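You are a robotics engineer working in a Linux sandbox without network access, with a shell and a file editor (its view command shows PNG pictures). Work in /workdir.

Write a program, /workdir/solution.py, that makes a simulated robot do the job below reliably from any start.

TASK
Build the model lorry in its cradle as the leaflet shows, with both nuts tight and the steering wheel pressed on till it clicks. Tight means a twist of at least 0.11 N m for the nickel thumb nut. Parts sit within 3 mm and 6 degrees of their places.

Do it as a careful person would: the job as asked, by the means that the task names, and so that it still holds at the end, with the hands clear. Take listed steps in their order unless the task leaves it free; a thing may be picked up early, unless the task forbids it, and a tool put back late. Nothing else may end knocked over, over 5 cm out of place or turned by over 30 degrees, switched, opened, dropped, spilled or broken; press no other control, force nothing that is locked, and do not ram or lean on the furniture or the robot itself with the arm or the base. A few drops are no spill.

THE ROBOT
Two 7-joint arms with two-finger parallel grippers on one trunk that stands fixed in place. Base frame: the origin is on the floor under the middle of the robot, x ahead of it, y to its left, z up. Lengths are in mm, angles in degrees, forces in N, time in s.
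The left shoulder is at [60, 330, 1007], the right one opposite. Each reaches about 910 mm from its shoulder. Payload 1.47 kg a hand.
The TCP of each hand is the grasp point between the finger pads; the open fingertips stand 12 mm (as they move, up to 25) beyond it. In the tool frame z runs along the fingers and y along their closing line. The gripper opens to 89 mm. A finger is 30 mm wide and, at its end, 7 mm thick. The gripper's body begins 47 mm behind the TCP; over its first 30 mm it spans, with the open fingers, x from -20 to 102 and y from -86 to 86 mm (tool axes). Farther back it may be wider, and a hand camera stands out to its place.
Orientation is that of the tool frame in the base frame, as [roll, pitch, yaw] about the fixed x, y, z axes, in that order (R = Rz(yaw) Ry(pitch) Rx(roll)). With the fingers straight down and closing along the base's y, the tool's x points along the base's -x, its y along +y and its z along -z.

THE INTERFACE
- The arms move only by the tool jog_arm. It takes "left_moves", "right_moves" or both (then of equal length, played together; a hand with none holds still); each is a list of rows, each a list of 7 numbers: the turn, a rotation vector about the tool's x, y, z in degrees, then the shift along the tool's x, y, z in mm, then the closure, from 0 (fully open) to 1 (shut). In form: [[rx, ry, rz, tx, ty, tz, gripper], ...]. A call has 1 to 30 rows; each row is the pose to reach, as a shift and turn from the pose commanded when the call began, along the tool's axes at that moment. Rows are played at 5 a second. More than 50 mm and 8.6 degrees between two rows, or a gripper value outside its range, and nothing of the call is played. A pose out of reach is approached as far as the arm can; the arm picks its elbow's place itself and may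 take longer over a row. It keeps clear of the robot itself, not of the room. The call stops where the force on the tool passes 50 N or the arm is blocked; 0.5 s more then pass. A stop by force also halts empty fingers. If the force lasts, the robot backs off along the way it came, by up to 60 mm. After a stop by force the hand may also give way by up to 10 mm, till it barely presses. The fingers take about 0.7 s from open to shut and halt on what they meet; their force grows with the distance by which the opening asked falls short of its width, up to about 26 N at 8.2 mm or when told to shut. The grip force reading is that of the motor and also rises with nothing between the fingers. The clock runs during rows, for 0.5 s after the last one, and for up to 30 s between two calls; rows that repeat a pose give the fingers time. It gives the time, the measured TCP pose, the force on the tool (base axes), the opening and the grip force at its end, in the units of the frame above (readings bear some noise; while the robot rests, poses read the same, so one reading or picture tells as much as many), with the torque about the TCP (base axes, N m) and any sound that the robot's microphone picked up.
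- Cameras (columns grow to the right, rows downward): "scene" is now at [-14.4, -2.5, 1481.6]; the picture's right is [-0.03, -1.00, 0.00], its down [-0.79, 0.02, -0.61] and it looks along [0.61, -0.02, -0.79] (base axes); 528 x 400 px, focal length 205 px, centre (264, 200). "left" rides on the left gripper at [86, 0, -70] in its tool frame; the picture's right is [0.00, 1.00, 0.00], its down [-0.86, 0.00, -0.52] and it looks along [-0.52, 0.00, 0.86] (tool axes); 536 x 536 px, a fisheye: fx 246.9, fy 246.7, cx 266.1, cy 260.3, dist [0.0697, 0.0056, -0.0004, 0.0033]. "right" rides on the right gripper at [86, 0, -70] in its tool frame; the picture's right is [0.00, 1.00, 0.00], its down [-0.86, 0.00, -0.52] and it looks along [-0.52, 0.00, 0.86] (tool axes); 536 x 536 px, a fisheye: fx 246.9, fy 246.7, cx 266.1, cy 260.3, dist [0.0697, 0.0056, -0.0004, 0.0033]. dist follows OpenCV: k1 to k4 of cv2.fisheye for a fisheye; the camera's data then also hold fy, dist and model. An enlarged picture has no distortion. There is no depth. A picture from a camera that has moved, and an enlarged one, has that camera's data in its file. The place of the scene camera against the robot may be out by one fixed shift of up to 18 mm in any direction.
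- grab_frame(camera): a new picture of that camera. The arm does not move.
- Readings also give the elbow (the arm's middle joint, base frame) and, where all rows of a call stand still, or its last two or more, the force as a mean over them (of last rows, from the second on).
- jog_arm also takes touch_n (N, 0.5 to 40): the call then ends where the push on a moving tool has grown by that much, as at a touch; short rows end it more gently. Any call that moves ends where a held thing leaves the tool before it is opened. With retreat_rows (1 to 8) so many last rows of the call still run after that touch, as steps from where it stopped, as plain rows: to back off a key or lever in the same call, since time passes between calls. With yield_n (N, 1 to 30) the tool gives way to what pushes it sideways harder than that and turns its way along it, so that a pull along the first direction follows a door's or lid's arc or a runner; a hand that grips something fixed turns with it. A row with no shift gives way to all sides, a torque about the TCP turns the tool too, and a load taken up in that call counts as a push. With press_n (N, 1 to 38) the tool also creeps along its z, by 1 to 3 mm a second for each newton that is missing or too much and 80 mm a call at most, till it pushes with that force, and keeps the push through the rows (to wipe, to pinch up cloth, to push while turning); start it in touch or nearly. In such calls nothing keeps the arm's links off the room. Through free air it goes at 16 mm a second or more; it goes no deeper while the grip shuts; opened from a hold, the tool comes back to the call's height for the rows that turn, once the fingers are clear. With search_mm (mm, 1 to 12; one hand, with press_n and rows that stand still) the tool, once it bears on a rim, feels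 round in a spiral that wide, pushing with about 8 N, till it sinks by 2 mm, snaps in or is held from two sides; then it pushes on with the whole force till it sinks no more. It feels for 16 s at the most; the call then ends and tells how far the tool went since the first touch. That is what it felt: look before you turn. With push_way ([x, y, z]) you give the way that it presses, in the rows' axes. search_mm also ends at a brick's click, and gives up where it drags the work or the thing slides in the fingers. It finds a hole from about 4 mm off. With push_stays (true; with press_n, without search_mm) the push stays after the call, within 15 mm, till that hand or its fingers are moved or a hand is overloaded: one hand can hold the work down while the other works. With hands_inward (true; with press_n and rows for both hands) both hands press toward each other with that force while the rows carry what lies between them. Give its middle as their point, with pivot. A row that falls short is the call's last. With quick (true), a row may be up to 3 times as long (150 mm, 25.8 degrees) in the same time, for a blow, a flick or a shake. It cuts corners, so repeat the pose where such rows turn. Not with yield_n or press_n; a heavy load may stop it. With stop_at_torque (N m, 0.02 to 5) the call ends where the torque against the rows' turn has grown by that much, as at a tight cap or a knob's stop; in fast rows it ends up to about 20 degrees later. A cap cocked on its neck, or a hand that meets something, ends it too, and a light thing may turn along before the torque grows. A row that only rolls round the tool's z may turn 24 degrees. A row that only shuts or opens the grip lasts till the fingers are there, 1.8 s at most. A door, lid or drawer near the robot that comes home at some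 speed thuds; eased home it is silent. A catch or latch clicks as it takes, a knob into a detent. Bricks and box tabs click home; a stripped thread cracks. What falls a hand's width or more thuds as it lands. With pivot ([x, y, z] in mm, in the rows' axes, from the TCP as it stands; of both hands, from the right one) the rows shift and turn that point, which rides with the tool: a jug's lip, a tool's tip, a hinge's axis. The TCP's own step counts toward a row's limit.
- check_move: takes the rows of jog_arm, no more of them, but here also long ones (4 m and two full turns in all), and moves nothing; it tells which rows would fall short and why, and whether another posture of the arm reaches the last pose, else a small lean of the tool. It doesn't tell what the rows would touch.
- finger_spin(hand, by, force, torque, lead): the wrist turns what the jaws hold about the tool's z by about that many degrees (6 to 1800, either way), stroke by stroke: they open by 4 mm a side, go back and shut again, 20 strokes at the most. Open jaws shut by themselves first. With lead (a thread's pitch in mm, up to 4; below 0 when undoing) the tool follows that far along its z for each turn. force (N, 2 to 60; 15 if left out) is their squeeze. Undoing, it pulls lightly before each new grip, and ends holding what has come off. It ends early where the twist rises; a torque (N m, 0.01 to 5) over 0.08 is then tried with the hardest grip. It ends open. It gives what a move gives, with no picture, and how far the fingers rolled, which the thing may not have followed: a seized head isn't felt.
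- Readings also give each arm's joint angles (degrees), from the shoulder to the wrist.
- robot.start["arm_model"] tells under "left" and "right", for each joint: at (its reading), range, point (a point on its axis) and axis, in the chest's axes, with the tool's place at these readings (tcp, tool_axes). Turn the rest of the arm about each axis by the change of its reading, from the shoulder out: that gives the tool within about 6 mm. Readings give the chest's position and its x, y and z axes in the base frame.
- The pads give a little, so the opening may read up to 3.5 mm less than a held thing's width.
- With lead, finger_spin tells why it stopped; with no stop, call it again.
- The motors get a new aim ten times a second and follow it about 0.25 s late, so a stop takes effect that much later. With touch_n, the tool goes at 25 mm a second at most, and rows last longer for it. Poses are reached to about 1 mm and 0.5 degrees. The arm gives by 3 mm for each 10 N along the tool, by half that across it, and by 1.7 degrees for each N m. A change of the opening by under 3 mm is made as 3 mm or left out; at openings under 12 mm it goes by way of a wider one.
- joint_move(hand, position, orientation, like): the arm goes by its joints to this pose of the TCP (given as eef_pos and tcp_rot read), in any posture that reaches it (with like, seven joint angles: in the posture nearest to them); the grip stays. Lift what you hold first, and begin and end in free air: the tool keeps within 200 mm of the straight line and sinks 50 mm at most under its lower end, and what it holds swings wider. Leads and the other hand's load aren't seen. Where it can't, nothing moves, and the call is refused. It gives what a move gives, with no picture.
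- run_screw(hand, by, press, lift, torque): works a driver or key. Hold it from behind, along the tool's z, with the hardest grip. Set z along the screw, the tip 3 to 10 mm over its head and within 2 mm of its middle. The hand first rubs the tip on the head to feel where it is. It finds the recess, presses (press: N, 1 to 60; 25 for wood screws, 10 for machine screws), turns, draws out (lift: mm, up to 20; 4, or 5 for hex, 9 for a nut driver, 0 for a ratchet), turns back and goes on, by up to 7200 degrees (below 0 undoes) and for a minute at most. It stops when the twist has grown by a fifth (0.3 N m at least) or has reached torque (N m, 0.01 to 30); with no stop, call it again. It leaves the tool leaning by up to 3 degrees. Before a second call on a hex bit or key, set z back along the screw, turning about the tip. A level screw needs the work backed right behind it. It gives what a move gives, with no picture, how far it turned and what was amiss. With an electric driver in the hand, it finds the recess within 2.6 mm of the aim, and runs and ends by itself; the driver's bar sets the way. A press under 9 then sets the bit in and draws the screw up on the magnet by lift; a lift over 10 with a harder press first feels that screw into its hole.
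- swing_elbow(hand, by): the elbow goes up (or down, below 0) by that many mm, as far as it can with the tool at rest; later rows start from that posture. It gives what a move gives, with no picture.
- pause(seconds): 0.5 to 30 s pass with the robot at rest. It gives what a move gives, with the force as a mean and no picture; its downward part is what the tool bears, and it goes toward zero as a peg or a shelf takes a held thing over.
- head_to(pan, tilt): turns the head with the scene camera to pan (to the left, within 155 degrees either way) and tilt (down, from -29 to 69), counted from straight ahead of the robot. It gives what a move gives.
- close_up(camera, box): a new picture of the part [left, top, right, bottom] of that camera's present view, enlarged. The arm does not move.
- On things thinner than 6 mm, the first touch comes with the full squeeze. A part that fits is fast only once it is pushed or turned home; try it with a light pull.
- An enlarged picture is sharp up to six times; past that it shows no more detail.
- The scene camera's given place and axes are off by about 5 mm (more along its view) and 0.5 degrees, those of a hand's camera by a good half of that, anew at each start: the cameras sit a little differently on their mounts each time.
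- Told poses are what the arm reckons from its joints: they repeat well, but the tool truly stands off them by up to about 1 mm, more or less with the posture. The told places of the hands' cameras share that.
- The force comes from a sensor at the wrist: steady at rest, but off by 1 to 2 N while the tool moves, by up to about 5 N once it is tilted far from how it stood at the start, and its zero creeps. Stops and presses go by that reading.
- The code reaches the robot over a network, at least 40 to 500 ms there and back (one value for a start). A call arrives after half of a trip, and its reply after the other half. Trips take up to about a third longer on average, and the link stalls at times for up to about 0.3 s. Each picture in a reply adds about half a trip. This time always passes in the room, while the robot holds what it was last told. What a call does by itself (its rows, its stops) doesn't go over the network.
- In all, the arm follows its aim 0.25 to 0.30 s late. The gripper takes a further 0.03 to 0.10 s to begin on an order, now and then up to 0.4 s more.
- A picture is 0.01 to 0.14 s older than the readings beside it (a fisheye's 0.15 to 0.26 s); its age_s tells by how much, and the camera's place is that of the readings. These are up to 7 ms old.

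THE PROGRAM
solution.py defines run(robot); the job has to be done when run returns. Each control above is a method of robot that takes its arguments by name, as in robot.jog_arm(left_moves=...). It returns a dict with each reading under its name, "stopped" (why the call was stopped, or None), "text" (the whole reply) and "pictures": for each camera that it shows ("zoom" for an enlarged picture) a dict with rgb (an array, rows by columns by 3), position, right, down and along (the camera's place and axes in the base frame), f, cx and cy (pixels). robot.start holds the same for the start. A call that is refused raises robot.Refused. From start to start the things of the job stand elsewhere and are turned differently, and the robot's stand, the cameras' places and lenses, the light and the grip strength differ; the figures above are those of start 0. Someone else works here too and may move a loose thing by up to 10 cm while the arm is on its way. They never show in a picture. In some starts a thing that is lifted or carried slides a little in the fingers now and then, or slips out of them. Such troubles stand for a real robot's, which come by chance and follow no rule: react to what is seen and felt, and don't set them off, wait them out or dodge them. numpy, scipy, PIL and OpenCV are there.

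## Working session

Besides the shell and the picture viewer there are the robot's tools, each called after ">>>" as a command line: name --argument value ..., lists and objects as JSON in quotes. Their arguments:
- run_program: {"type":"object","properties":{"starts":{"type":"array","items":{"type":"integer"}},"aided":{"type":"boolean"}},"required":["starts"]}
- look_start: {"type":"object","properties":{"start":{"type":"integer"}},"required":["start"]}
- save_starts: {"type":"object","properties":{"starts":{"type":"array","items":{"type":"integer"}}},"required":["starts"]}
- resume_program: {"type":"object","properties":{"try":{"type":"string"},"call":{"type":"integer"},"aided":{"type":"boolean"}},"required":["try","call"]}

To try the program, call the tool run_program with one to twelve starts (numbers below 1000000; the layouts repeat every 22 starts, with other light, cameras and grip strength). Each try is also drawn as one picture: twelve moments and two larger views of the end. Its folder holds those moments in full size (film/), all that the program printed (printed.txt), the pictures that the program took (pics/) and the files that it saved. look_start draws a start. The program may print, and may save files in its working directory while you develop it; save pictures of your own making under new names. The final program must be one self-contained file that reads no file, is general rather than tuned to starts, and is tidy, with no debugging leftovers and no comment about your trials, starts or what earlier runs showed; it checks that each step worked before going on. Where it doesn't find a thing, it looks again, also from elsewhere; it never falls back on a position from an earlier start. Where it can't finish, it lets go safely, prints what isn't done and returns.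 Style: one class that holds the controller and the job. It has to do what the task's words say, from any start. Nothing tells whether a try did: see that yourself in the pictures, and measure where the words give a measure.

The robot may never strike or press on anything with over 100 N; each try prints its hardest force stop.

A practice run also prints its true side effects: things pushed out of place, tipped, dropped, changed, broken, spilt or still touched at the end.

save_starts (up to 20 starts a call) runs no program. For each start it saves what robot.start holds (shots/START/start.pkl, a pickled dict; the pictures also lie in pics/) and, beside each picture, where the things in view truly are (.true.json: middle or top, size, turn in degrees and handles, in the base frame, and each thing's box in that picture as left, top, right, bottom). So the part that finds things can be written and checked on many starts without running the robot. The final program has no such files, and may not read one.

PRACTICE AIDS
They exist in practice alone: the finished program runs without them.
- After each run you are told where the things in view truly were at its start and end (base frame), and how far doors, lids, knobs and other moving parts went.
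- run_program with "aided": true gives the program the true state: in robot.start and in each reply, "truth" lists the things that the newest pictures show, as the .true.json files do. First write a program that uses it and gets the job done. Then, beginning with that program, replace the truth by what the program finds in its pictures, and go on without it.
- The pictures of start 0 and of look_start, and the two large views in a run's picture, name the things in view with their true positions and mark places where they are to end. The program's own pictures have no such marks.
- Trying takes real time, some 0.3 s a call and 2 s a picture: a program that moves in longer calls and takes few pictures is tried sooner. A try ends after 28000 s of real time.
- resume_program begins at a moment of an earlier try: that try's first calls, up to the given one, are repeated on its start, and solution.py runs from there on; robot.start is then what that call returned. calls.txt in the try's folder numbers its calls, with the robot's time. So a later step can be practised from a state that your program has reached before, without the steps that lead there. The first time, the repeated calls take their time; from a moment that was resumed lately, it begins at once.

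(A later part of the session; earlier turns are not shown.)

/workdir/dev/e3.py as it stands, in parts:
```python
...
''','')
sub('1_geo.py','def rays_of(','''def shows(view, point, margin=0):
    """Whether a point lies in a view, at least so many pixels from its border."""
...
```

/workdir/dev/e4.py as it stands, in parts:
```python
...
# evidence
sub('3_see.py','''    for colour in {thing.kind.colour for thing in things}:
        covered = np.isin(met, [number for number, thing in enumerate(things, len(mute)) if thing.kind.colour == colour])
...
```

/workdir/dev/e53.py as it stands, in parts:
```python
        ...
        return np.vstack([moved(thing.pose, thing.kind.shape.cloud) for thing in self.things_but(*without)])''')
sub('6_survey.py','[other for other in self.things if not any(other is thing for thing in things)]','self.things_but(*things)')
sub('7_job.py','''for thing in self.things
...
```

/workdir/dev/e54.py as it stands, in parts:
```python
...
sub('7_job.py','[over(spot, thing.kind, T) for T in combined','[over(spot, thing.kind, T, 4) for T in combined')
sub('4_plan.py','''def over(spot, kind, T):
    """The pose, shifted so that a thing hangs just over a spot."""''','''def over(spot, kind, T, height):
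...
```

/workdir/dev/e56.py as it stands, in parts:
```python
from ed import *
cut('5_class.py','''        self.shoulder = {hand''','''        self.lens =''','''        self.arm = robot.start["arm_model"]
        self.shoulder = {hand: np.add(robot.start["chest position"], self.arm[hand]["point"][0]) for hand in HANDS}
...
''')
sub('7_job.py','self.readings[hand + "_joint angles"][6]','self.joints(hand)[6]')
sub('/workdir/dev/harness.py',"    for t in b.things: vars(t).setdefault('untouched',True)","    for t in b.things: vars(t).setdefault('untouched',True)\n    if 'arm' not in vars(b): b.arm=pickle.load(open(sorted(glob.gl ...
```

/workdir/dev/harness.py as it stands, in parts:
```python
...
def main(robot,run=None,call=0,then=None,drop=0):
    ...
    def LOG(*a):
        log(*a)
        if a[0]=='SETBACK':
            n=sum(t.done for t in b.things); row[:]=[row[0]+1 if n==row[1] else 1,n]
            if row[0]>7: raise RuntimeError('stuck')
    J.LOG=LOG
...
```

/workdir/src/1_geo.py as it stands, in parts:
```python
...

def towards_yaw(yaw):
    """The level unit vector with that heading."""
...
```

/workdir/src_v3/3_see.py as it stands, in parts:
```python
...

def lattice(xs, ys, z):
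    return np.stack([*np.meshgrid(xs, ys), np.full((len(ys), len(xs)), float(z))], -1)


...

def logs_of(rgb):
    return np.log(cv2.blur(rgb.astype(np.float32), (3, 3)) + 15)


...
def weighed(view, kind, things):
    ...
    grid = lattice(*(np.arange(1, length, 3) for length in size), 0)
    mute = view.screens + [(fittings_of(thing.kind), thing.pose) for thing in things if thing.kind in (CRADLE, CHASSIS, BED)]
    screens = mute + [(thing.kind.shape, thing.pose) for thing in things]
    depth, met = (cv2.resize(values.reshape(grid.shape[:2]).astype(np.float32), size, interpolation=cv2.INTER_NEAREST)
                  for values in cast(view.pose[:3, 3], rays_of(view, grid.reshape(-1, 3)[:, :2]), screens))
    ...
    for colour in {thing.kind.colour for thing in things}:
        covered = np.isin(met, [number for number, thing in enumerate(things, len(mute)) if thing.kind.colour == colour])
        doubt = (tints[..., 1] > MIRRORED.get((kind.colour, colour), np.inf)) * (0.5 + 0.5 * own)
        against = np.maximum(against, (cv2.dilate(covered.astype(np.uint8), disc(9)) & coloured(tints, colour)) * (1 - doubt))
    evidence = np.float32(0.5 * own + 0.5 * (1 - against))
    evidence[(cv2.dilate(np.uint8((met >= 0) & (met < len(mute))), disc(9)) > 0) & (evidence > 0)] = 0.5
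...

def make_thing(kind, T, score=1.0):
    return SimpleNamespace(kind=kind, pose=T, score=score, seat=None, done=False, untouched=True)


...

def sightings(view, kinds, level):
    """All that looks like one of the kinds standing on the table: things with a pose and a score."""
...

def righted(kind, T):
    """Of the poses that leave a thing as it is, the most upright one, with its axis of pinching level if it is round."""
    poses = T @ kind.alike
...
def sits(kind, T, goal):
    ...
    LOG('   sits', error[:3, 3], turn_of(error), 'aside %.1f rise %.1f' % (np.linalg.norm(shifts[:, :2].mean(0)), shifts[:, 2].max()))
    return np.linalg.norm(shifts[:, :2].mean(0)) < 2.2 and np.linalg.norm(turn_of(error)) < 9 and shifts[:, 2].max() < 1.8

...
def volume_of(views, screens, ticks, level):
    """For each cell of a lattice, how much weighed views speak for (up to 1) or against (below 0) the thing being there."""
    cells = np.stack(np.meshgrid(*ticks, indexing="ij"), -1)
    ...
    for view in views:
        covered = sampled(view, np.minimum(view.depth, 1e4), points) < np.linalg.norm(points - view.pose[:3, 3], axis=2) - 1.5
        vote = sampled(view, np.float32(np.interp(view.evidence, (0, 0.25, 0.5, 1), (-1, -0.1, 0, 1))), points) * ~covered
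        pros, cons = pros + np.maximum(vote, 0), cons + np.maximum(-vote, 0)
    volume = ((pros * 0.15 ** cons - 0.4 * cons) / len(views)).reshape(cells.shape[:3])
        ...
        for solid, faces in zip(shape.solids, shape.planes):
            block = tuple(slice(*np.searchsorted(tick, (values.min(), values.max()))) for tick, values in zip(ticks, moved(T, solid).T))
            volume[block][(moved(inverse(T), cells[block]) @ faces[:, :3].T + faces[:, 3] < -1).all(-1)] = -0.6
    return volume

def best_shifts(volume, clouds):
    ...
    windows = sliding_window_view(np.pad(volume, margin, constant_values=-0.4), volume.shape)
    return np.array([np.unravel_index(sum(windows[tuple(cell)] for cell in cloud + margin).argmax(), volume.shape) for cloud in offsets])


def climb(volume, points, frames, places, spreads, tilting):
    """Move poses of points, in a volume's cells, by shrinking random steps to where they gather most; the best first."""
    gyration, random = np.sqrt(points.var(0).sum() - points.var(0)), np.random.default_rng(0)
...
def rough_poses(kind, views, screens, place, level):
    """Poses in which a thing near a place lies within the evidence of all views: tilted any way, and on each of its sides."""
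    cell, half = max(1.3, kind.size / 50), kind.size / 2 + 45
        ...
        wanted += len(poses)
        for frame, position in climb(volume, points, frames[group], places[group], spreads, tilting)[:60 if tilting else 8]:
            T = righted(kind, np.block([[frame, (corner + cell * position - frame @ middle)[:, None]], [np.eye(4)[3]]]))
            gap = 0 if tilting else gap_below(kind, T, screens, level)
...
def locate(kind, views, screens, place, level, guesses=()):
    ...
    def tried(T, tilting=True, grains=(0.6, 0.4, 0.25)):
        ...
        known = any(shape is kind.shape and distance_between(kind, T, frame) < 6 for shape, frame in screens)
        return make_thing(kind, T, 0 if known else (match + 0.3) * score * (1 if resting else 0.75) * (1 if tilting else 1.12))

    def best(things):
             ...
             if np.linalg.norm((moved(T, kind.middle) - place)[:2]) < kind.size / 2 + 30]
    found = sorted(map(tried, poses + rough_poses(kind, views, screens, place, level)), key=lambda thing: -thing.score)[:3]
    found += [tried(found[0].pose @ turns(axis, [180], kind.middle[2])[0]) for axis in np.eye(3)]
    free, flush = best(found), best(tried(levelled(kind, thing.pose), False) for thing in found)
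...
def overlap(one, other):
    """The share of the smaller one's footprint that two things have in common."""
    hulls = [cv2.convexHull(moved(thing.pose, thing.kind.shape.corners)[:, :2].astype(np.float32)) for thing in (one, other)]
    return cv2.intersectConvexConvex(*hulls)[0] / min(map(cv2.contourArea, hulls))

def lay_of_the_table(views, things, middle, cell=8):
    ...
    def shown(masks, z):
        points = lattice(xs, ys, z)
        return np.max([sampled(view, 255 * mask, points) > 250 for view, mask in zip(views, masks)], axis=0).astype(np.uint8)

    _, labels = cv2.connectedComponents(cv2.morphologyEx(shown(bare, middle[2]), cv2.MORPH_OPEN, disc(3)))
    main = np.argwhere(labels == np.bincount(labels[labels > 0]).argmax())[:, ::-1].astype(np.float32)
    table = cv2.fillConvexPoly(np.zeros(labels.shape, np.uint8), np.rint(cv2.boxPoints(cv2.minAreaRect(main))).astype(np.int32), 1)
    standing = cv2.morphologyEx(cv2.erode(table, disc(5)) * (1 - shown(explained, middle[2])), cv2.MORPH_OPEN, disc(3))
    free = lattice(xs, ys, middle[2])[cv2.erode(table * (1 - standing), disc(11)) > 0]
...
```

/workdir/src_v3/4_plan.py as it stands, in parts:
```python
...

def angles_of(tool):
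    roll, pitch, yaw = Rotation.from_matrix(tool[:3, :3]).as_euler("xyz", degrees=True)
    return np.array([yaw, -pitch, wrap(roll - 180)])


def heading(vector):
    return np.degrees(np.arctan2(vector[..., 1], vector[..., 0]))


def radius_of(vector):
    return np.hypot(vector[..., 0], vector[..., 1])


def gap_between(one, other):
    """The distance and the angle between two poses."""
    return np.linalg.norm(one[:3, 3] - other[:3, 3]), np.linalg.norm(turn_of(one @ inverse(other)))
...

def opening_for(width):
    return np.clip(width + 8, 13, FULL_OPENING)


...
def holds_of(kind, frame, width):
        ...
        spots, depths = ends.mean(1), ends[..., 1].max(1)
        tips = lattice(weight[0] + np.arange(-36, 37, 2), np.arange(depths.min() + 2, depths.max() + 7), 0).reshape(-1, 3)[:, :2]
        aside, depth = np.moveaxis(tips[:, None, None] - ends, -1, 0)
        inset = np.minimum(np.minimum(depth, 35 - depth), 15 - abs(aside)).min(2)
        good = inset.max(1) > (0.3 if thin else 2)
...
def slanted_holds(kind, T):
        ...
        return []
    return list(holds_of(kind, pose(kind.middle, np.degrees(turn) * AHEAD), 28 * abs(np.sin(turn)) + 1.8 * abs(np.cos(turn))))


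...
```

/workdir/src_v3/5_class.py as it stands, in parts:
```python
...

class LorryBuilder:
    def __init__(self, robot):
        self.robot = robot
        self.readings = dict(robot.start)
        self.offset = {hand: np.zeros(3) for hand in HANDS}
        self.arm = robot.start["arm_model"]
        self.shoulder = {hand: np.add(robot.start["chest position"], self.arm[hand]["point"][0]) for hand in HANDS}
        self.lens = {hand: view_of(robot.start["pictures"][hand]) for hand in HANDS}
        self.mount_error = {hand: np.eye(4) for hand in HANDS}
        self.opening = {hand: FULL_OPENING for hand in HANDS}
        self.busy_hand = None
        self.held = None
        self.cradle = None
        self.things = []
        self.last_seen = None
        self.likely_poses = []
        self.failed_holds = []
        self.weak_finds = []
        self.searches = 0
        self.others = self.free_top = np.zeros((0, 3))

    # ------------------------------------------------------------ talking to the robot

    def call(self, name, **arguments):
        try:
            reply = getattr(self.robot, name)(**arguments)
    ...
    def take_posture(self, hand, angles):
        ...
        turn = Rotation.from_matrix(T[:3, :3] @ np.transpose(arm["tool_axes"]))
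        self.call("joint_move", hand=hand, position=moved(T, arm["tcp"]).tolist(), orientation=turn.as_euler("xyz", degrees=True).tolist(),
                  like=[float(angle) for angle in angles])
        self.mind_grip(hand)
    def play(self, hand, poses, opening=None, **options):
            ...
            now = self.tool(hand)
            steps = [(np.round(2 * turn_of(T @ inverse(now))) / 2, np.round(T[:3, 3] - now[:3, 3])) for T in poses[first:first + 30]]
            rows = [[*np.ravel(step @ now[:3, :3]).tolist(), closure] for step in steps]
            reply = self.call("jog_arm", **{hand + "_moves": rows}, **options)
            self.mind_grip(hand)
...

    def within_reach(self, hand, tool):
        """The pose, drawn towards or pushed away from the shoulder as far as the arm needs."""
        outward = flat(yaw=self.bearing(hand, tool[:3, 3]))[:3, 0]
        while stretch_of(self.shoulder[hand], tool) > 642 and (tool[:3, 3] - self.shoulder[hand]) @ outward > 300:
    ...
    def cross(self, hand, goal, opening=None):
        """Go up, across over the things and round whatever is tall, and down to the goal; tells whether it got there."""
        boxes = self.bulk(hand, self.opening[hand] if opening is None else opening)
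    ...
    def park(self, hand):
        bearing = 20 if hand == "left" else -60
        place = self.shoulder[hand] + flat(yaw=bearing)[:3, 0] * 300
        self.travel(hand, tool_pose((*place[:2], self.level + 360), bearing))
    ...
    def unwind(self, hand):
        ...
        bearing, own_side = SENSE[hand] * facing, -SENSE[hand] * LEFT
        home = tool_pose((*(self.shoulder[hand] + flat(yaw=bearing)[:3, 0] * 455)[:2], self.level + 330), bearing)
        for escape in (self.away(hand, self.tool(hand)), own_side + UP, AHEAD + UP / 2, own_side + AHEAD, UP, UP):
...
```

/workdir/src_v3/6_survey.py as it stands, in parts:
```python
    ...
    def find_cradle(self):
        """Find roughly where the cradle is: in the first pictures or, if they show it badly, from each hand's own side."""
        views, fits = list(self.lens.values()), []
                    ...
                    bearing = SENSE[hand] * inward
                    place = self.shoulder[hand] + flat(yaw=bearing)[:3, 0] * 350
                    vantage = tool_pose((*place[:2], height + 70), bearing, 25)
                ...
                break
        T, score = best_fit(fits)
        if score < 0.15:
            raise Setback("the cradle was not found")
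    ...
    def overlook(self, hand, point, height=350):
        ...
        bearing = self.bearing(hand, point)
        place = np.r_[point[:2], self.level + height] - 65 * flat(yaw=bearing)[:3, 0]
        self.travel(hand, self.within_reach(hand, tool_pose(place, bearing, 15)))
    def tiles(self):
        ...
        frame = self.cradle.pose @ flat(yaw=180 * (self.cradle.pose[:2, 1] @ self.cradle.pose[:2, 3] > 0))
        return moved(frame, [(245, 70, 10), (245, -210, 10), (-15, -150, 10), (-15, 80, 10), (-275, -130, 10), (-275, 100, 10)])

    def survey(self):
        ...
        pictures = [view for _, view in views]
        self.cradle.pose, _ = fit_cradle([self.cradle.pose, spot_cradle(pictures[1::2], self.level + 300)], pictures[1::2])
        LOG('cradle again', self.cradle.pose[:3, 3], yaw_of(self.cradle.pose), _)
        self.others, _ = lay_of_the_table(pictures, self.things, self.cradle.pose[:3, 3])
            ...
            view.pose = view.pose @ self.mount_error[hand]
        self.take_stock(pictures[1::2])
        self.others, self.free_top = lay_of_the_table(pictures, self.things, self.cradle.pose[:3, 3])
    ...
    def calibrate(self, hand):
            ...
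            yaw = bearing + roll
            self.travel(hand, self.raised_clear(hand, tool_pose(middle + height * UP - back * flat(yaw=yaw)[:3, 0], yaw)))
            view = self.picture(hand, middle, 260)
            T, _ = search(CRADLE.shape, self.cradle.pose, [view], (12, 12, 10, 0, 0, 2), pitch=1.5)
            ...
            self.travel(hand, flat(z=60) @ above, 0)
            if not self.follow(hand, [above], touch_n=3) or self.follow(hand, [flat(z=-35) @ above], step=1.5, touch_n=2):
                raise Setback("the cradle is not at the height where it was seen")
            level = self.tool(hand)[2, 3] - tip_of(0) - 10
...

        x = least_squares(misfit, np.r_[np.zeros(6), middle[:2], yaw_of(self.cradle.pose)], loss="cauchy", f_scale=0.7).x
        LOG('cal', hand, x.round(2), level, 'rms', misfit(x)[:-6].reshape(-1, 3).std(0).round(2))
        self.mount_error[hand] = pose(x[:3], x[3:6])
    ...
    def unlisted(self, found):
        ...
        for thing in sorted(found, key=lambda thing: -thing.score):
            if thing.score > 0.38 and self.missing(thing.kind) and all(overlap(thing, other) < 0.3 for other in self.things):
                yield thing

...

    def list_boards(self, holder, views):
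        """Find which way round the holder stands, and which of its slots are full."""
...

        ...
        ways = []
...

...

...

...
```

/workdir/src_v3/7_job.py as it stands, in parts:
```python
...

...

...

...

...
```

```bash
cd /workdir/dev && python3 - <<'E'
from ed import *
sub('1_geo.py','towards_yaw','direction')
f='3_see.py'
sub(f,'''    mute = view.screens + [(fittings_of(thing.kind), thing.pose) for thing in things if thing.kind in (CRADLE, CHASSIS, BED)]
''','''    mute = view.screens + [(fittings_of(thing.kind), thing.pose)
                           for thing in things if thing.kind in (CRADLE, CHASSIS, BED)]
''')
sub(f,'''        covered = np.isin(met, [number for number, thing in enumerate(things, len(mute)) if thing.kind.colour == colour])
''','''        numbers = [number for number, thing in enumerate(things, len(mute)) if thing.kind.colour == colour]
        covered = cv2.dilate(np.uint8(np.isin(met, numbers)), disc(9))
''')
sub(f,'''        against = np.maximum(against, (cv2.dilate(covered.astype(np.uint8), disc(9)) & coloured(tints, colour)) * (1 - doubt))
''','''        against = np.maximum(against, (covered & coloured(tints, colour)) * (1 - doubt))
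''')
cut(f,'def sightings(view, kinds, level):','def righted(','''def standing_near(view, evidence, kind, x, y, level):
    """The things of the kind, standing near a place of the table, that fit the evidence of a view."""
    radius = np.hypot(*np.ptp(kind.shape.corners, axis=0)[:2]) / 2
    yaws = (0,) if kind.spin is UP else np.arange(0, kind.period, np.clip(300 / radius, 6, 15))
    matches = [outline_match(view, evidence, kind.shape, flat(x, y, level, yaw), radius + 4) for yaw in yaws]
    best, *rest = sorted(matches, key=lambda match: -match[0])
    across = [(match, T) for match, T in rest if abs(wrap(yaw_of(T) - yaw_of(best[1]), kind.period)) > 60]
    for match, T in [best, *across[:1]]:
        if match > max(0.35, 0.8 * best[0]):
            _, T = outline_match(view, evidence, kind.shape, T, 6)
            T, _ = search(kind.shape, T, [view], (3, 3, 0, 0, 0, 8 if rest else 0), pitch=0.8)
            T, score = refine(kind.shape, T, [view], (2, 2, 0, 0, 0, 4), grain=0.4)
            match, _ = outline_match(view, evidence, kind.shape, T, 0)
            yield make_thing(kind, T, match * (score + 0.3))


def sightings(view, kinds, level):
    """All that looks like one of the kinds standing on the table: things with a pose and a score."""
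    tints, bare = tints_of(view)
    scale = view.fx / (view.pose[2, 3] - level)
    small = cv2.resize(cv2.medianBlur(np.uint8(~bare), 5), None, fx=0.25, fy=0.25, interpolation=cv2.INTER_NEAREST)
    bulky = cv2.resize(cv2.morphologyEx(small, cv2.MORPH_OPEN, disc(150 * scale / 4)), bare.shape[::-1])
    found = []
    for kind in kinds:
        colour = coloured(tints, kind.colour)
        if kind is NUT:
            colour = colour * (tints[..., 2] > 0.22)  # a nut's top shines; the steering wheel's may glint grey
        evidence = np.float32(0.5 * colour + 0.5 * ~bare)
        for x, y, _ in patches(view, colour * (1 - bulky), kind, level):
            found += standing_near(view, evidence, kind, x, y, level)
    return found


''')
sub(f,'''"""Of the poses that leave a thing as it is, the most upright one, with its axis of pinching level if it is round."""''','''"""Of the poses that leave a thing as it is, the most upright; a round thing's axis of pinching is put level."""''')
sub(f,'''    return np.linalg.norm(shifts[:, :2].mean(0)) < 2.2 and np.linalg.norm(turn_of(error)) < 9 and shifts[:, 2].max() < 1.8''','''    return radius_of(shifts.mean(0)) < 2.2 and np.linalg.norm(turn_of(error)) < 9 and shifts[:, 2].max() < 1.8''')
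sub(f,'''"""For each cell of a lattice, how much weighed views speak for (up to 1) or against (below 0) the thing being there."""''','''"""For each cell of a lattice, how much weighed views speak for the thing being there (up to 1) or against it."""''')
sub(f,'''        covered = sampled(view, np.minimum(view.depth, 1e4), points) < np.linalg.norm(points - view.pose[:3, 3], axis=2) - 1.5
        vote = sampled(view, np.float32(np.interp(view.evidence, (0, 0.25, 0.5, 1), (-1, -0.1, 0, 1))), points) * ~covered
''','''        distance = np.linalg.norm(points - view.pose[:3, 3], axis=2)
        covered = sampled(view, np.minimum(view.depth, 1e4), points) < distance - 1.5
        votes = np.float32(np.interp(view.evidence, (0, 0.25, 0.5, 1), (-1, -0.1, 0, 1)))
        vote = sampled(view, votes, points) * ~covered
''')
sub(f,'''            block = tuple(slice(*np.searchsorted(tick, (values.min(), values.max()))) for tick, values in zip(ticks, moved(T, solid).T))
''','''            block = tuple(slice(*np.searchsorted(tick, (values.min(), values.max())))
                          for tick, values in zip(ticks, moved(T, solid).T))
''')
sub(f,'''    return np.array([np.unravel_index(sum(windows[tuple(cell)] for cell in cloud + margin).argmax(), volume.shape) for cloud in offsets])
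''','''    gathered = (sum(windows[tuple(cell)] for cell in cloud + margin) for cloud in offsets)
    return np.array([np.unravel_index(amounts.argmax(), volume.shape) for amounts in gathered])
''')
sub(f,'''"""Move poses of points, in a volume's cells, by shrinking random steps to where they gather most; the best first."""''','''"""Move poses of points by shrinking random steps to where they gather most of a volume; the best first."""''')
sub(f,'''"""Poses in which a thing near a place lies within the evidence of all views: tilted any way, and on each of its sides."""''','''"""Poses in which a thing near a place lies within the evidence of all views: on each side, and tilted."""''')
sub(f,'''        for frame, position in climb(volume, points, frames[group], places[group], spreads, tilting)[:60 if tilting else 8]:
''','''        climbed = climb(volume, points, frames[group], places[group], spreads, tilting)
        for frame, position in climbed[:60 if tilting else 8]:
''')
sub(f,'''        return make_thing(kind, T, 0 if known else (match + 0.3) * score * (1 if resting else 0.75) * (1 if tilting else 1.12))
''','''        odds = (0 if known else 1) * (1 if resting else 0.75) * (1 if tilting else 1.12)
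        return make_thing(kind, T, (match + 0.3) * score * odds)
''')
sub(f,'''    found = sorted(map(tried, poses + rough_poses(kind, views, screens, place, level)), key=lambda thing: -thing.score)[:3]
''','''    poses += rough_poses(kind, views, screens, place, level)
    found = sorted(map(tried, poses), key=lambda thing: -thing.score)[:3]
''')
sub(f,'''    hulls = [cv2.convexHull(moved(thing.pose, thing.kind.shape.corners)[:, :2].astype(np.float32)) for thing in (one, other)]
''','''    hulls = [cv2.convexHull(np.float32(moved(thing.pose, thing.kind.shape.corners)[:, :2])) for thing in (one, other)]
''')
sub(f,'''        return np.max([sampled(view, 255 * mask, points) > 250 for view, mask in zip(views, masks)], axis=0).astype(np.uint8)
''','''        return np.uint8(np.max([sampled(view, 255 * mask, points) > 250 for view, mask in zip(views, masks)], axis=0))
''')
sub(f,'''    table = cv2.fillConvexPoly(np.zeros(labels.shape, np.uint8), np.rint(cv2.boxPoints(cv2.minAreaRect(main))).astype(np.int32), 1)
''','''    outline = np.rint(cv2.boxPoints(cv2.minAreaRect(main))).astype(np.int32)
    table = cv2.fillConvexPoly(np.zeros(labels.shape, np.uint8), outline, 1)
''')
sub(f,'''def lattice(xs, ys, z):
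''','''def lattice(xs, ys, z):
    """A level grid of points."""
''')
sub(f,'''def make_thing(kind, T, score=1.0):
''','''def make_thing(kind, T, score=1.0):
    """One of the kit's things; seat is its place in the lorry once it is put there."""
''')
sub(f,'''def logs_of(rgb):
''','''def logs_of(rgb):
    """The logarithms of a picture's smoothed channels."""
''')

f='4_plan.py'
sub(f,'''        tips = lattice(weight[0] + np.arange(-36, 37, 2), np.arange(depths.min() + 2, depths.max() + 7), 0).reshape(-1, 3)[:, :2]
''','''        tips = lattice(weight[0] + np.arange(-36, 37, 2), np.arange(depths.min() + 2, depths.max() + 7), 0)
        tips = tips.reshape(-1, 3)[:, :2]
''')
sub(f,'''    return list(holds_of(kind, pose(kind.middle, np.degrees(turn) * AHEAD), 28 * abs(np.sin(turn)) + 1.8 * abs(np.cos(turn))))
''','''    width = 28 * abs(np.sin(turn)) + 1.8 * abs(np.cos(turn))
    return list(holds_of(kind, pose(kind.middle, np.degrees(turn) * AHEAD), width))
''')
# move the two vector helpers to the geometry section
sub(f,'''def heading(vector):
    return np.degrees(np.arctan2(vector[..., 1], vector[..., 0]))


def radius_of(vector):
    return np.hypot(vector[..., 0], vector[..., 1])


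''','')
sub('1_geo.py','''def direction(yaw):''','''def heading(vector):
    return np.degrees(np.arctan2(vector[..., 1], vector[..., 0]))


def radius_of(vector):
    """The level length of a vector."""
    return np.hypot(vector[..., 0], vector[..., 1])


def direction(yaw):''')
sub(f,'''def angles_of(tool):
''','''def angles_of(tool):
    """The yaw, lean and side of a tool pose."""
''')
sub(f,'''def opening_for(width):
''','''def opening_for(width):
    """The least opening with which the jaws pass a thing of that width."""
''')

f='5_class.py'
sub(f,'''        self.call("joint_move", hand=hand, position=moved(T, arm["tcp"]).tolist(), orientation=turn.as_euler("xyz", degrees=True).tolist(),
                  like=[float(angle) for angle in angles])''','''        self.call("joint_move", hand=hand, position=moved(T, arm["tcp"]).tolist(),
                  orientation=turn.as_euler("xyz", degrees=True).tolist(), like=[float(angle) for angle in angles])''')
sub(f,'''            steps = [(np.round(2 * turn_of(T @ inverse(now))) / 2, np.round(T[:3, 3] - now[:3, 3])) for T in poses[first:first + 30]]
''','''            steps = [(np.round(2 * turn_of(T @ inverse(now))) / 2, np.round(T[:3, 3] - now[:3, 3]))
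                     for T in poses[first:first + 30]]
''')
sub(f,'''"""Go up, across over the things and round whatever is tall, and down to the goal; tells whether it got there."""''','''"""Go up, over the things and round whatever is tall, and down to the goal; tells whether it got there."""''')
sub(f,'flat(yaw=self.bearing(hand, tool[:3, 3]))[:3, 0]','direction(self.bearing(hand, tool[:3, 3]))')
sub(f,'flat(yaw=bearing)[:3, 0] * 300','300 * direction(bearing)')
sub(f,'flat(yaw=bearing)[:3, 0] * 455','455 * direction(bearing)')
cut(f,'class LorryBuilder:','    # ------------------------------------------------------------ talking','''class LorryBuilder:
    """Drives the two arms, keeps a list of the kit's things and works through the leaflet."""

    def __init__(self, robot):
        self.robot = robot
        self.readings = dict(robot.start)
        self.arm = robot.start["arm_model"]
        self.shoulder = {hand: np.add(robot.start["chest position"], self.arm[hand]["point"][0]) for hand in HANDS}
        self.lens = {hand: view_of(robot.start["pictures"][hand]) for hand in HANDS}
        self.offset = {hand: np.zeros(3) for hand in HANDS}  # from the told TCP to the one that the camera's data give
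        self.mount_error = {hand: np.eye(4) for hand in HANDS}
        self.opening = {hand: FULL_OPENING for hand in HANDS}
        self.busy_hand = None  # the one hand that is over the work; the other one is parked
        self.held = None
        self.cradle = None
        self.things = []
        self.others = np.zeros((0, 3))  # points round whatever else stands on the table
        self.free_top = np.zeros((0, 3))
        self.last_seen = None  # where a thing went missing
        self.likely_poses = []  # where it may have come to rest
        self.failed_holds = []
        self.weak_finds = []
        self.searches = 0

''')

f='6_survey.py'
sub(f,'''"""Find roughly where the cradle is: in the first pictures or, if they show it badly, from each hand's own side."""''','''"""Find roughly where the cradle is: in the first pictures, else with each hand looking from its own side."""''')
sub(f,'flat(yaw=bearing)[:3, 0] * 350','350 * direction(bearing)')
sub(f,'65 * flat(yaw=bearing)[:3, 0]','65 * direction(bearing)')
sub(f,'''        return moved(frame, [(245, 70, 10), (245, -210, 10), (-15, -150, 10), (-15, 80, 10), (-275, -130, 10), (-275, 100, 10)])
''','''        places = ((245, 70), (245, -210), (-15, -150), (-15, 80), (-275, -130), (-275, 100))
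        return moved(frame, [(x, y, 10) for x, y in places])
''')
sub(f,'''        self.cradle.pose, _ = fit_cradle([self.cradle.pose, spot_cradle(pictures[1::2], self.level + 300)], pictures[1::2])
''','''        enlarged = pictures[1::2]
        self.cradle.pose, _ = fit_cradle([self.cradle.pose, spot_cradle(enlarged, self.level + 300)], enlarged)
''')
sub(f,'self.take_stock(pictures[1::2])','self.take_stock(enlarged)')
sub(f,'''            self.travel(hand, self.raised_clear(hand, tool_pose(middle + height * UP - back * flat(yaw=yaw)[:3, 0], yaw)))
''','''            self.travel(hand, self.raised_clear(hand, tool_pose(middle + height * UP - back * direction(yaw), yaw)))
''')
sub(f,'''            if not self.follow(hand, [above], touch_n=3) or self.follow(hand, [flat(z=-35) @ above], step=1.5, touch_n=2):
''','''            near = self.follow(hand, [above], touch_n=3)
            if not near or self.follow(hand, [flat(z=-35) @ above], step=1.5, touch_n=2):
''')
sub(f,'''        x = least_squares(misfit, np.r_[np.zeros(6), middle[:2], yaw_of(self.cradle.pose)], loss="cauchy", f_scale=0.7).x
''','''        guess = np.r_[np.zeros(6), middle[:2], yaw_of(self.cradle.pose)]
        x = least_squares(misfit, guess, loss="cauchy", f_scale=0.7).x
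''')
sub(f,'''            if thing.score > 0.38 and self.missing(thing.kind) and all(overlap(thing, other) < 0.3 for other in self.things):
''','''            wanted = thing.score > 0.38 and self.missing(thing.kind)
            if wanted and all(overlap(thing, other) < 0.3 for other in self.things):
''')
cut(f,'    def list_boards(self','    def forget(','''    def list_boards(self, holder, views):
        """Find which way round the holder stands, and which of its slots are full."""
        def fitted(kind, T):
            scores = [refine(kind.shape, T, [view], (1.5, 1.5, 1.5, 0, 0, 1), grain=0.4)[1] for view in views]
            return make_thing(kind, T, np.mean(scores))

        def likeliest(kind, way):
            slots = [fitted(kind, way @ flat(0, y, 4)) for other, y in BOARDS_IN_HOLDER if other is kind]
            return sorted(slots, key=lambda board: -board.score)[:self.missing(kind)]

        views = [weighed(view, SIDE_BOARD, self.things) for view in views if shows(view, holder.pose[:3, 3], 60)]
        ways = [likeliest(END_BOARD, way) + likeliest(SIDE_BOARD, way) for way in holder.pose @ HOLDER.alike]
        LOG('holder ways', [np.round([b.score for b in boards], 2) for boards in ways])
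        boards = max(ways, key=lambda boards: sum(board.score for board in boards))
        self.things += [board for board in boards if board.score > 0.2 or not self.searches]

    def in_holder(self, thing):
        loose_board = thing.kind in BOARDS and thing.seat is None
        return loose_board and any(overlap(thing, holder) > 0.9 for holder in self.of_kind(HOLDER))

''')
sub(f,'flat(yaw=137 * self.searches)[:3, 0] * 30','30 * direction(137 * self.searches)')
sub(f,'''            standing = [thing.pose for thing in self.unlisted(sightings(view, [kind] * (kind not in BOARDS), self.level))][:2]
''','''            upright = [] if kind in BOARDS else sightings(view, [kind], self.level)
            standing = [thing.pose for thing in self.unlisted(upright)][:2]
''')
sub(f,'''            leads += leads_in(view, kind, self.free_top, self.others[:0 if self.last_seen is None else None])
''','''            leads += leads_in(view, kind, self.free_top, self.others if self.last_seen is not None else self.others[:0])
''')
sub(f,'''            for lead in leads + [start + 20 * UP] * (point is start and self.last_seen is not None):
''','''            if point is start and self.last_seen is not None:
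                leads.append(start + 20 * UP)
            for lead in leads:
''')
sub(f,'''        self.weak_finds += [thing.pose] * int(thing.score < CERTAIN)
''','''        if thing.score < CERTAIN:
            self.weak_finds.append(thing.pose)
''')
sub(f,'''flat(yaw=bearing)[:3, 1])''','''direction(bearing + 90))''')

f='7_job.py'
sub(f,'''        bounds = [holds.costs.min() + (source.min() + target.min()) / 12 for holds, (source, target) in zip(choices, tilts)]
''','''        bounds = [holds.costs.min() + sum(map(min, pair)) / 12 for holds, pair in zip(choices, tilts)]
''')
sub(f,'''            found = self.best_hold(hand, choices[number], [poses[i] for poses, i in zip(ends, usable)], [*clouds, own], limit)
''','''            usable_ends = [poses[i] for poses, i in zip(ends, usable)]
            found = self.best_hold(hand, choices[number], usable_ends, [*clouds, own], limit)
''')
sub(f,'''        sides.append((grips[:, None], 0, np.full((len(grips), 1), 3.5), hand_boxes(*[opening_for(width)] * 2), clouds[2]))
''','''        open_boxes = hand_boxes(opening_for(width), opening_for(width))
        sides.append((grips[:, None], 0, np.full((len(grips), 1), 3.5), open_boxes, clouds[2]))
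''')
sub(f,'''        return SimpleNamespace(cost=cost, hand=hand, width=width, grip=grips[hold], source=ends[0][source], target=target,
                               room=clearance(tools[hold, source], boxes, clouds[0]), shallow=holds.insets[hold] < 3)''','''        return SimpleNamespace(cost=cost, hand=hand, width=width, grip=grips[hold], source=ends[0][source],
                               target=target, room=clearance(tools[hold, source], boxes, clouds[0]),
                               shallow=holds.insets[hold] < 3)''')
sub(f,'''        room = cKDTree(np.vstack([self.cloud(thing), self.others])[:, :2]).query(self.free_top[:, :2])[0] - thing.kind.size / 2
''','''        room = cKDTree(self.surroundings(thing)[:, :2]).query(self.free_top[:, :2])[0] - thing.kind.size / 2
''')
sub(f,'np.vstack([self.cloud(thing), self.others])','self.surroundings(thing)',0)
sub('5_class.py','''    def within_reach(self''','''    def surroundings(self, thing):
        """Points on all that stands on the table but this thing."""
        return np.vstack([self.cloud(thing), self.others])

    def within_reach(self''')
sub(f,'''        for spot in spots:
            plan = self.plan(thing, [over(spot, thing.kind, T, 4) for T in combined(turns(UP, range(0, 360, 45)), ways)], roughly=True)
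''','''        poses = combined(turns(UP, range(0, 360, 45)), ways)
        for spot in spots:
            plan = self.plan(thing, [over(spot, thing.kind, T, 4) for T in poses], roughly=True)
''')
cut(f,'        board = kind in BOARDS\n','    def plan_drag(','''        board, yaws = kind in BOARDS, np.arange(0, 1 if kind.spin is UP else kind.period, 45)
        for upright, spot in itertools.product((False,) if board else (True, False), spots):
            places = rests = stands = [flat(*spot, yaw) for yaw in yaws]
            if not upright:
                places = [over(spot, kind, T, 4) for T in turns(UP, range(0, 180 if board else 360, 45)) @ thing.pose]
                rests = [over(spot, kind, levelled(kind, T), 0) for T in places]
            if self.plan(thing, places, roughly=True) is not None:
                onward = routes if upright or board else routes + [stands]
                costs = [self.onward_cost(thing, T, onward) for T in rests]
                places = [T for T, cost in zip(places, costs) if cost < min(costs) + 2]
                plan = self.plan(thing, places, roughly=True) if places else None
                if plan is not None:
                    return plan
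        spots = spots[self.searches % 3:] or spots
        for tilt in () if board else np.arange(20, tilt_of(thing.pose[:3, 2]) - 24, 14):
            ways = np.concatenate([turns(axis, (tilt, -tilt)) for axis in (AHEAD, LEFT)])[:1 if kind.spin is UP else 4]
            plan = self.plan_removal(thing, ways, spots[:2])
            if plan is not None:
                return plan
        elsewhere = [spot for spot in spots if gap_between(flat(*spot), thing.pose)[0] > 50]
        return self.plan_removal(thing, thing.pose[None], elsewhere)

''')
sub(f,'''        tops = [max(points[radius_of(points - point) < 4], key=lambda near: near[2]) for point in points[::len(points) // 30 + 1]]
''','''        tops = [max(points[radius_of(points - point) < 4], key=lambda near: near[2])
                for point in points[::len(points) // 30 + 1]]
''')
sub(f,'''        tools = np.array([[tool_pose(top + 2 * UP, yaw, lean) @ flat(15 * np.sign(lean), 0, -tip_of(0))] for top, yaw, lean in ways])
        costs = np.array([radius_of(top - middle) / 8 for top, _, _ in ways])
''','''        tools = np.array([[tool_pose(top + 2 * UP, yaw, lean) @ flat(15 * np.sign(lean), 0, -tip_of(0))]
                          for top, yaw, lean in ways])
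        costs, boxes = np.array([radius_of(top - middle) / 8 for top, _, _ in ways]), hand_boxes(0, 0)
''')
sub(f,'np.full((len(ways), 1), 20.0), hand_boxes(0, 0), around)','np.full((len(ways), 1), 20.0), boxes, around)')
sub(f,'''        T, score = max(fits, key=lambda fit: fit[1])
        SHOW('refit''','''        T, score = best_fit(fits)
        SHOW('refit''')
sub(f,'''max(fits[0], *((T, score - 0.03) for T, score in fits[1:]), key=lambda fit: fit[1])''','''best_fit(fits[:1] + [(T, score - 0.03) for T, score in fits[1:]])''')
sub(f,'''"""Look, in doubt from three places, whether a thing is on its seat or that high over it; None if it is not seen."""''','''"""Look, in doubt from three places, whether a thing is that high over its seat; None if it is not seen."""''')
sub(f,'''                with_holder = self.in_holder(thing) and thing.untouched
                self.forget(thing, *filter(self.in_holder, self.things * with_holder), *self.of_kind(HOLDER) * with_holder)
''','''                if self.in_holder(thing) and thing.untouched:
                    self.forget(thing, *filter(self.in_holder, self.things), *self.of_kind(HOLDER))
                else:
                    self.forget(thing)
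''')
sub(f,'''"""Put the held thing on the table, by touch from a height. Unless it stands upright then, it has to be found anew."""''','''"""Put the held thing on the table by touch, from a height; unless it stands upright, it must be found anew."""''')
sub(f,'''            views.append(self.picture(hand, moved(flat(z=step.entry / 2) @ self.seat_pose(step, seat), thing.kind.middle), 160))
''','''            middle = moved(self.seat_pose(step, seat), thing.kind.middle) + step.entry / 2 * UP
            views.append(self.picture(hand, middle, 160))
''')
sub(f,'-45 * flat(yaw=yaw_of(aim(0)))[:3, 0]','-45 * direction(yaw_of(aim(0)))')
sub(f,'''"""Steps that stand a board in a free slot of the holder: upright or, unless it stands there already, on its end."""''','''"""Steps that stand a board in a free slot of the holder: upright or, if it is not in one yet, on its end."""''')
sub(f,'''        slots = [flat(0, y, 4) for _, y in BOARDS_IN_HOLDER if np.linalg.norm(others - moved(holder.pose, (0, y, 12)), axis=1).min() > 12]
''','''        slots = [flat(0, y, 4) for _, y in BOARDS_IN_HOLDER
                 if np.linalg.norm(others - moved(holder.pose, (0, y, 12)), axis=1).min() > 12]
''')
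sub(f,'''        ways = [np.eye(4), pose((-14, 0, length), 90 * LEFT)][:2 - standing]
''','''        ways = [np.eye(4)] if standing else [np.eye(4), pose((-14, 0, length), 90 * LEFT)]
''')
sub(f,'''            plans = (self.plan_stopover(thing, [goals, *map(self.goals_of, self.holder_steps(thing))]) for thing in loose)
''','''            plans = (self.plan_stopover(thing, [goals, *map(self.goals_of, self.holder_steps(thing))])
                     for thing in loose)
''')
sub(f,'''        for extra in range(wider, 0, -6):
            boxes = hand_boxes(opening, opening + extra)
            if lowest_of(tool, boxes) > min(self.level + 1, lowest_of(tool, hand_boxes(opening, opening))) - 0.3 \\
                    and clearance(tool, boxes, self.surroundings(thing)) > 3:
''','''        floor = min(self.level + 1, lowest_of(tool, hand_boxes(opening, opening))) - 0.3
        for extra in range(wider, 0, -6):
            boxes = hand_boxes(opening, opening + extra)
            if lowest_of(tool, boxes) > floor and clearance(tool, boxes, self.surroundings(thing)) > 3:
''')
sub(f,'''        hand = self.busy_hand
        for _ in range(3 * (hand is not None)):
''','''        hand = self.busy_hand
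        if hand is None:
            return
        for _ in range(3):
''')
sub(f,'''    def place(self, step, plan, seat):
''','''    def place(self, step, plan, seat):
        """Put the held thing on its seat, let go and look whether it sits."""
''')
sub(f,'''    def in_the_way(self, thing):
''','''    def in_the_way(self, thing):
        """Whether a thing has fallen onto the cradle."""
''')
sub(f,'''    def undone(self, step):
''','''    def undone(self, step):
        """How many of a step's things are still to be fitted."""
''')
sub(f,'''    def portrait(self, hand, thing):
''','''    def portrait(self, hand, thing):
        """An enlarged picture of a thing."""
''')
E
cd ..; for f in src/*.py; do awk -v f=$(basename $f) 'length>120 && $0 !~ /^ *(LOG|SHOW|KEEP|CHECK)\(/ {print f":"NR": "$0}' $f; done; python3 dev/build.py /tmp/built.py; cd dev; python3 nutsw2.py | tail -4
```

```text
7_job.py:131:                 sides = [(poses, strain_of(self.shoulder[hand], poses) / 3, np.full((len(ways), 1), 20.0), boxes, around)
2343 lines
061_start146 S0.80(-0.35) S0.79(-0.74) | N0.79(0.77) N0.50(0.92) | N0.79(0.71) N0.60(0.87)
061_start149 N0.89(0.81) | S0.84(-0.73) S0.81(-0.67) S0.59(-0.07) | N0.72(0.78) N0.69(0.88)
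061_start150 N0.95(0.57) N0.71(0.62) | N0.88(0.57) N0.86(0.62) | S0.79(-0.49) S0.60(-0.10)
061_start151 N0.85(0.67) N0.77(0.50) | S0.81(-0.55) S0.77(-0.58) S0.58(-0.03) | N0.77(0.66)
```

```bash
cd /workdir/dev && python3 - <<'E'
from ed import *
f='7_job.py'
sub(f,'''                sides = [(poses, strain_of(self.shoulder[hand], poses) / 3, np.full((len(ways), 1), 20.0), boxes, around)
                         for poses''','''                room = np.full((len(ways), 1), 20.0)
                sides = [(poses, strain_of(self.shoulder[hand], poses) / 3, room.copy(), boxes, around)
                         for poses''')
cut(f,'    def recover(self):','def run(robot):','''    def recover(self):
        """After a setback: put down what is still held, and get the hand up."""
        hand = self.busy_hand
        if hand is None:
            return
        for _ in range(3):
            try:
                self.follow(hand, [self.within_reach(hand, flat(z=30) @ self.tool(hand))])
                if self.held is not None:
                    self.put_aside(hand)
                return
            except TROUBLES as trouble:
                print("Setback: %s." % trouble)
                LOG('SETBACK', trouble)

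    def undone(self, step):
        """How many of a step's things are still to be fitted."""
        return len(step.seats) - sum(thing.done for thing in self.of_kind(step.kind))

    def persist(self, action, finished, tries):
        """Repeat an action till it is finished, recovering from setbacks."""
        for _ in range(tries):
            if finished():
                return
            CHECK()
            try:
                action()
            except TROUBLES as trouble:
                print("Setback: %s." % trouble)
                LOG('SETBACK', trouble)
                self.recover()
        if not finished():
            raise Setback("too many setbacks")

    def build(self):
        self.persist(self.survey, lambda: len(self.free_top), 3)
        for number, step in enumerate(LEAFLET, 1):
            self.persist(self.advance, lambda: not any(map(self.undone, LEAFLET[:number])), 8 * len(step.seats) + 16)

    def withdraw(self):
        """Let go of what is held, and take the hands away."""
        try:
            self.recover()
            if self.busy_hand is not None:
                self.park(self.busy_hand)
        except TROUBLES as trouble:
            print("The hands could not be cleared: %s." % trouble)

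    def run(self):
        try:
            self.build()
        except Setback as setback:
            print("Giving up: %s." % setback)
        self.withdraw()
        left = ["%d x %s" % (self.undone(step), step.kind.name) for step in LEAFLET if self.undone(step)]
        print("Not done: %s." % ", ".join(left) if left else "The lorry is built.")
        LOG('FINISHED', left)


''')
sub('5_class.py','''class LorryBuilder:''','''TROUBLES = (Setback, ValueError, IndexError, cv2.error)  # the last three come of pictures that nothing can be fitted to


class LorryBuilder:''')
sub('/workdir/dev/harness.py','''        if a[0]=='SETBACK':
''','''        if a[0]=='SETBACK':
            if not isinstance(a[1],J.Setback): log(traceback.format_exc()); print('EXC inside',repr(a[1])[:200])
''')
E
cd ..; python3 dev/build.py /tmp/built.py; dev/wrap.sh; cat solution.py
```

```text
2347 lines
import sys; sys.path.insert(0,'/workdir/dev')
import harness
def run(robot): harness.main(robot,drop=0)
```

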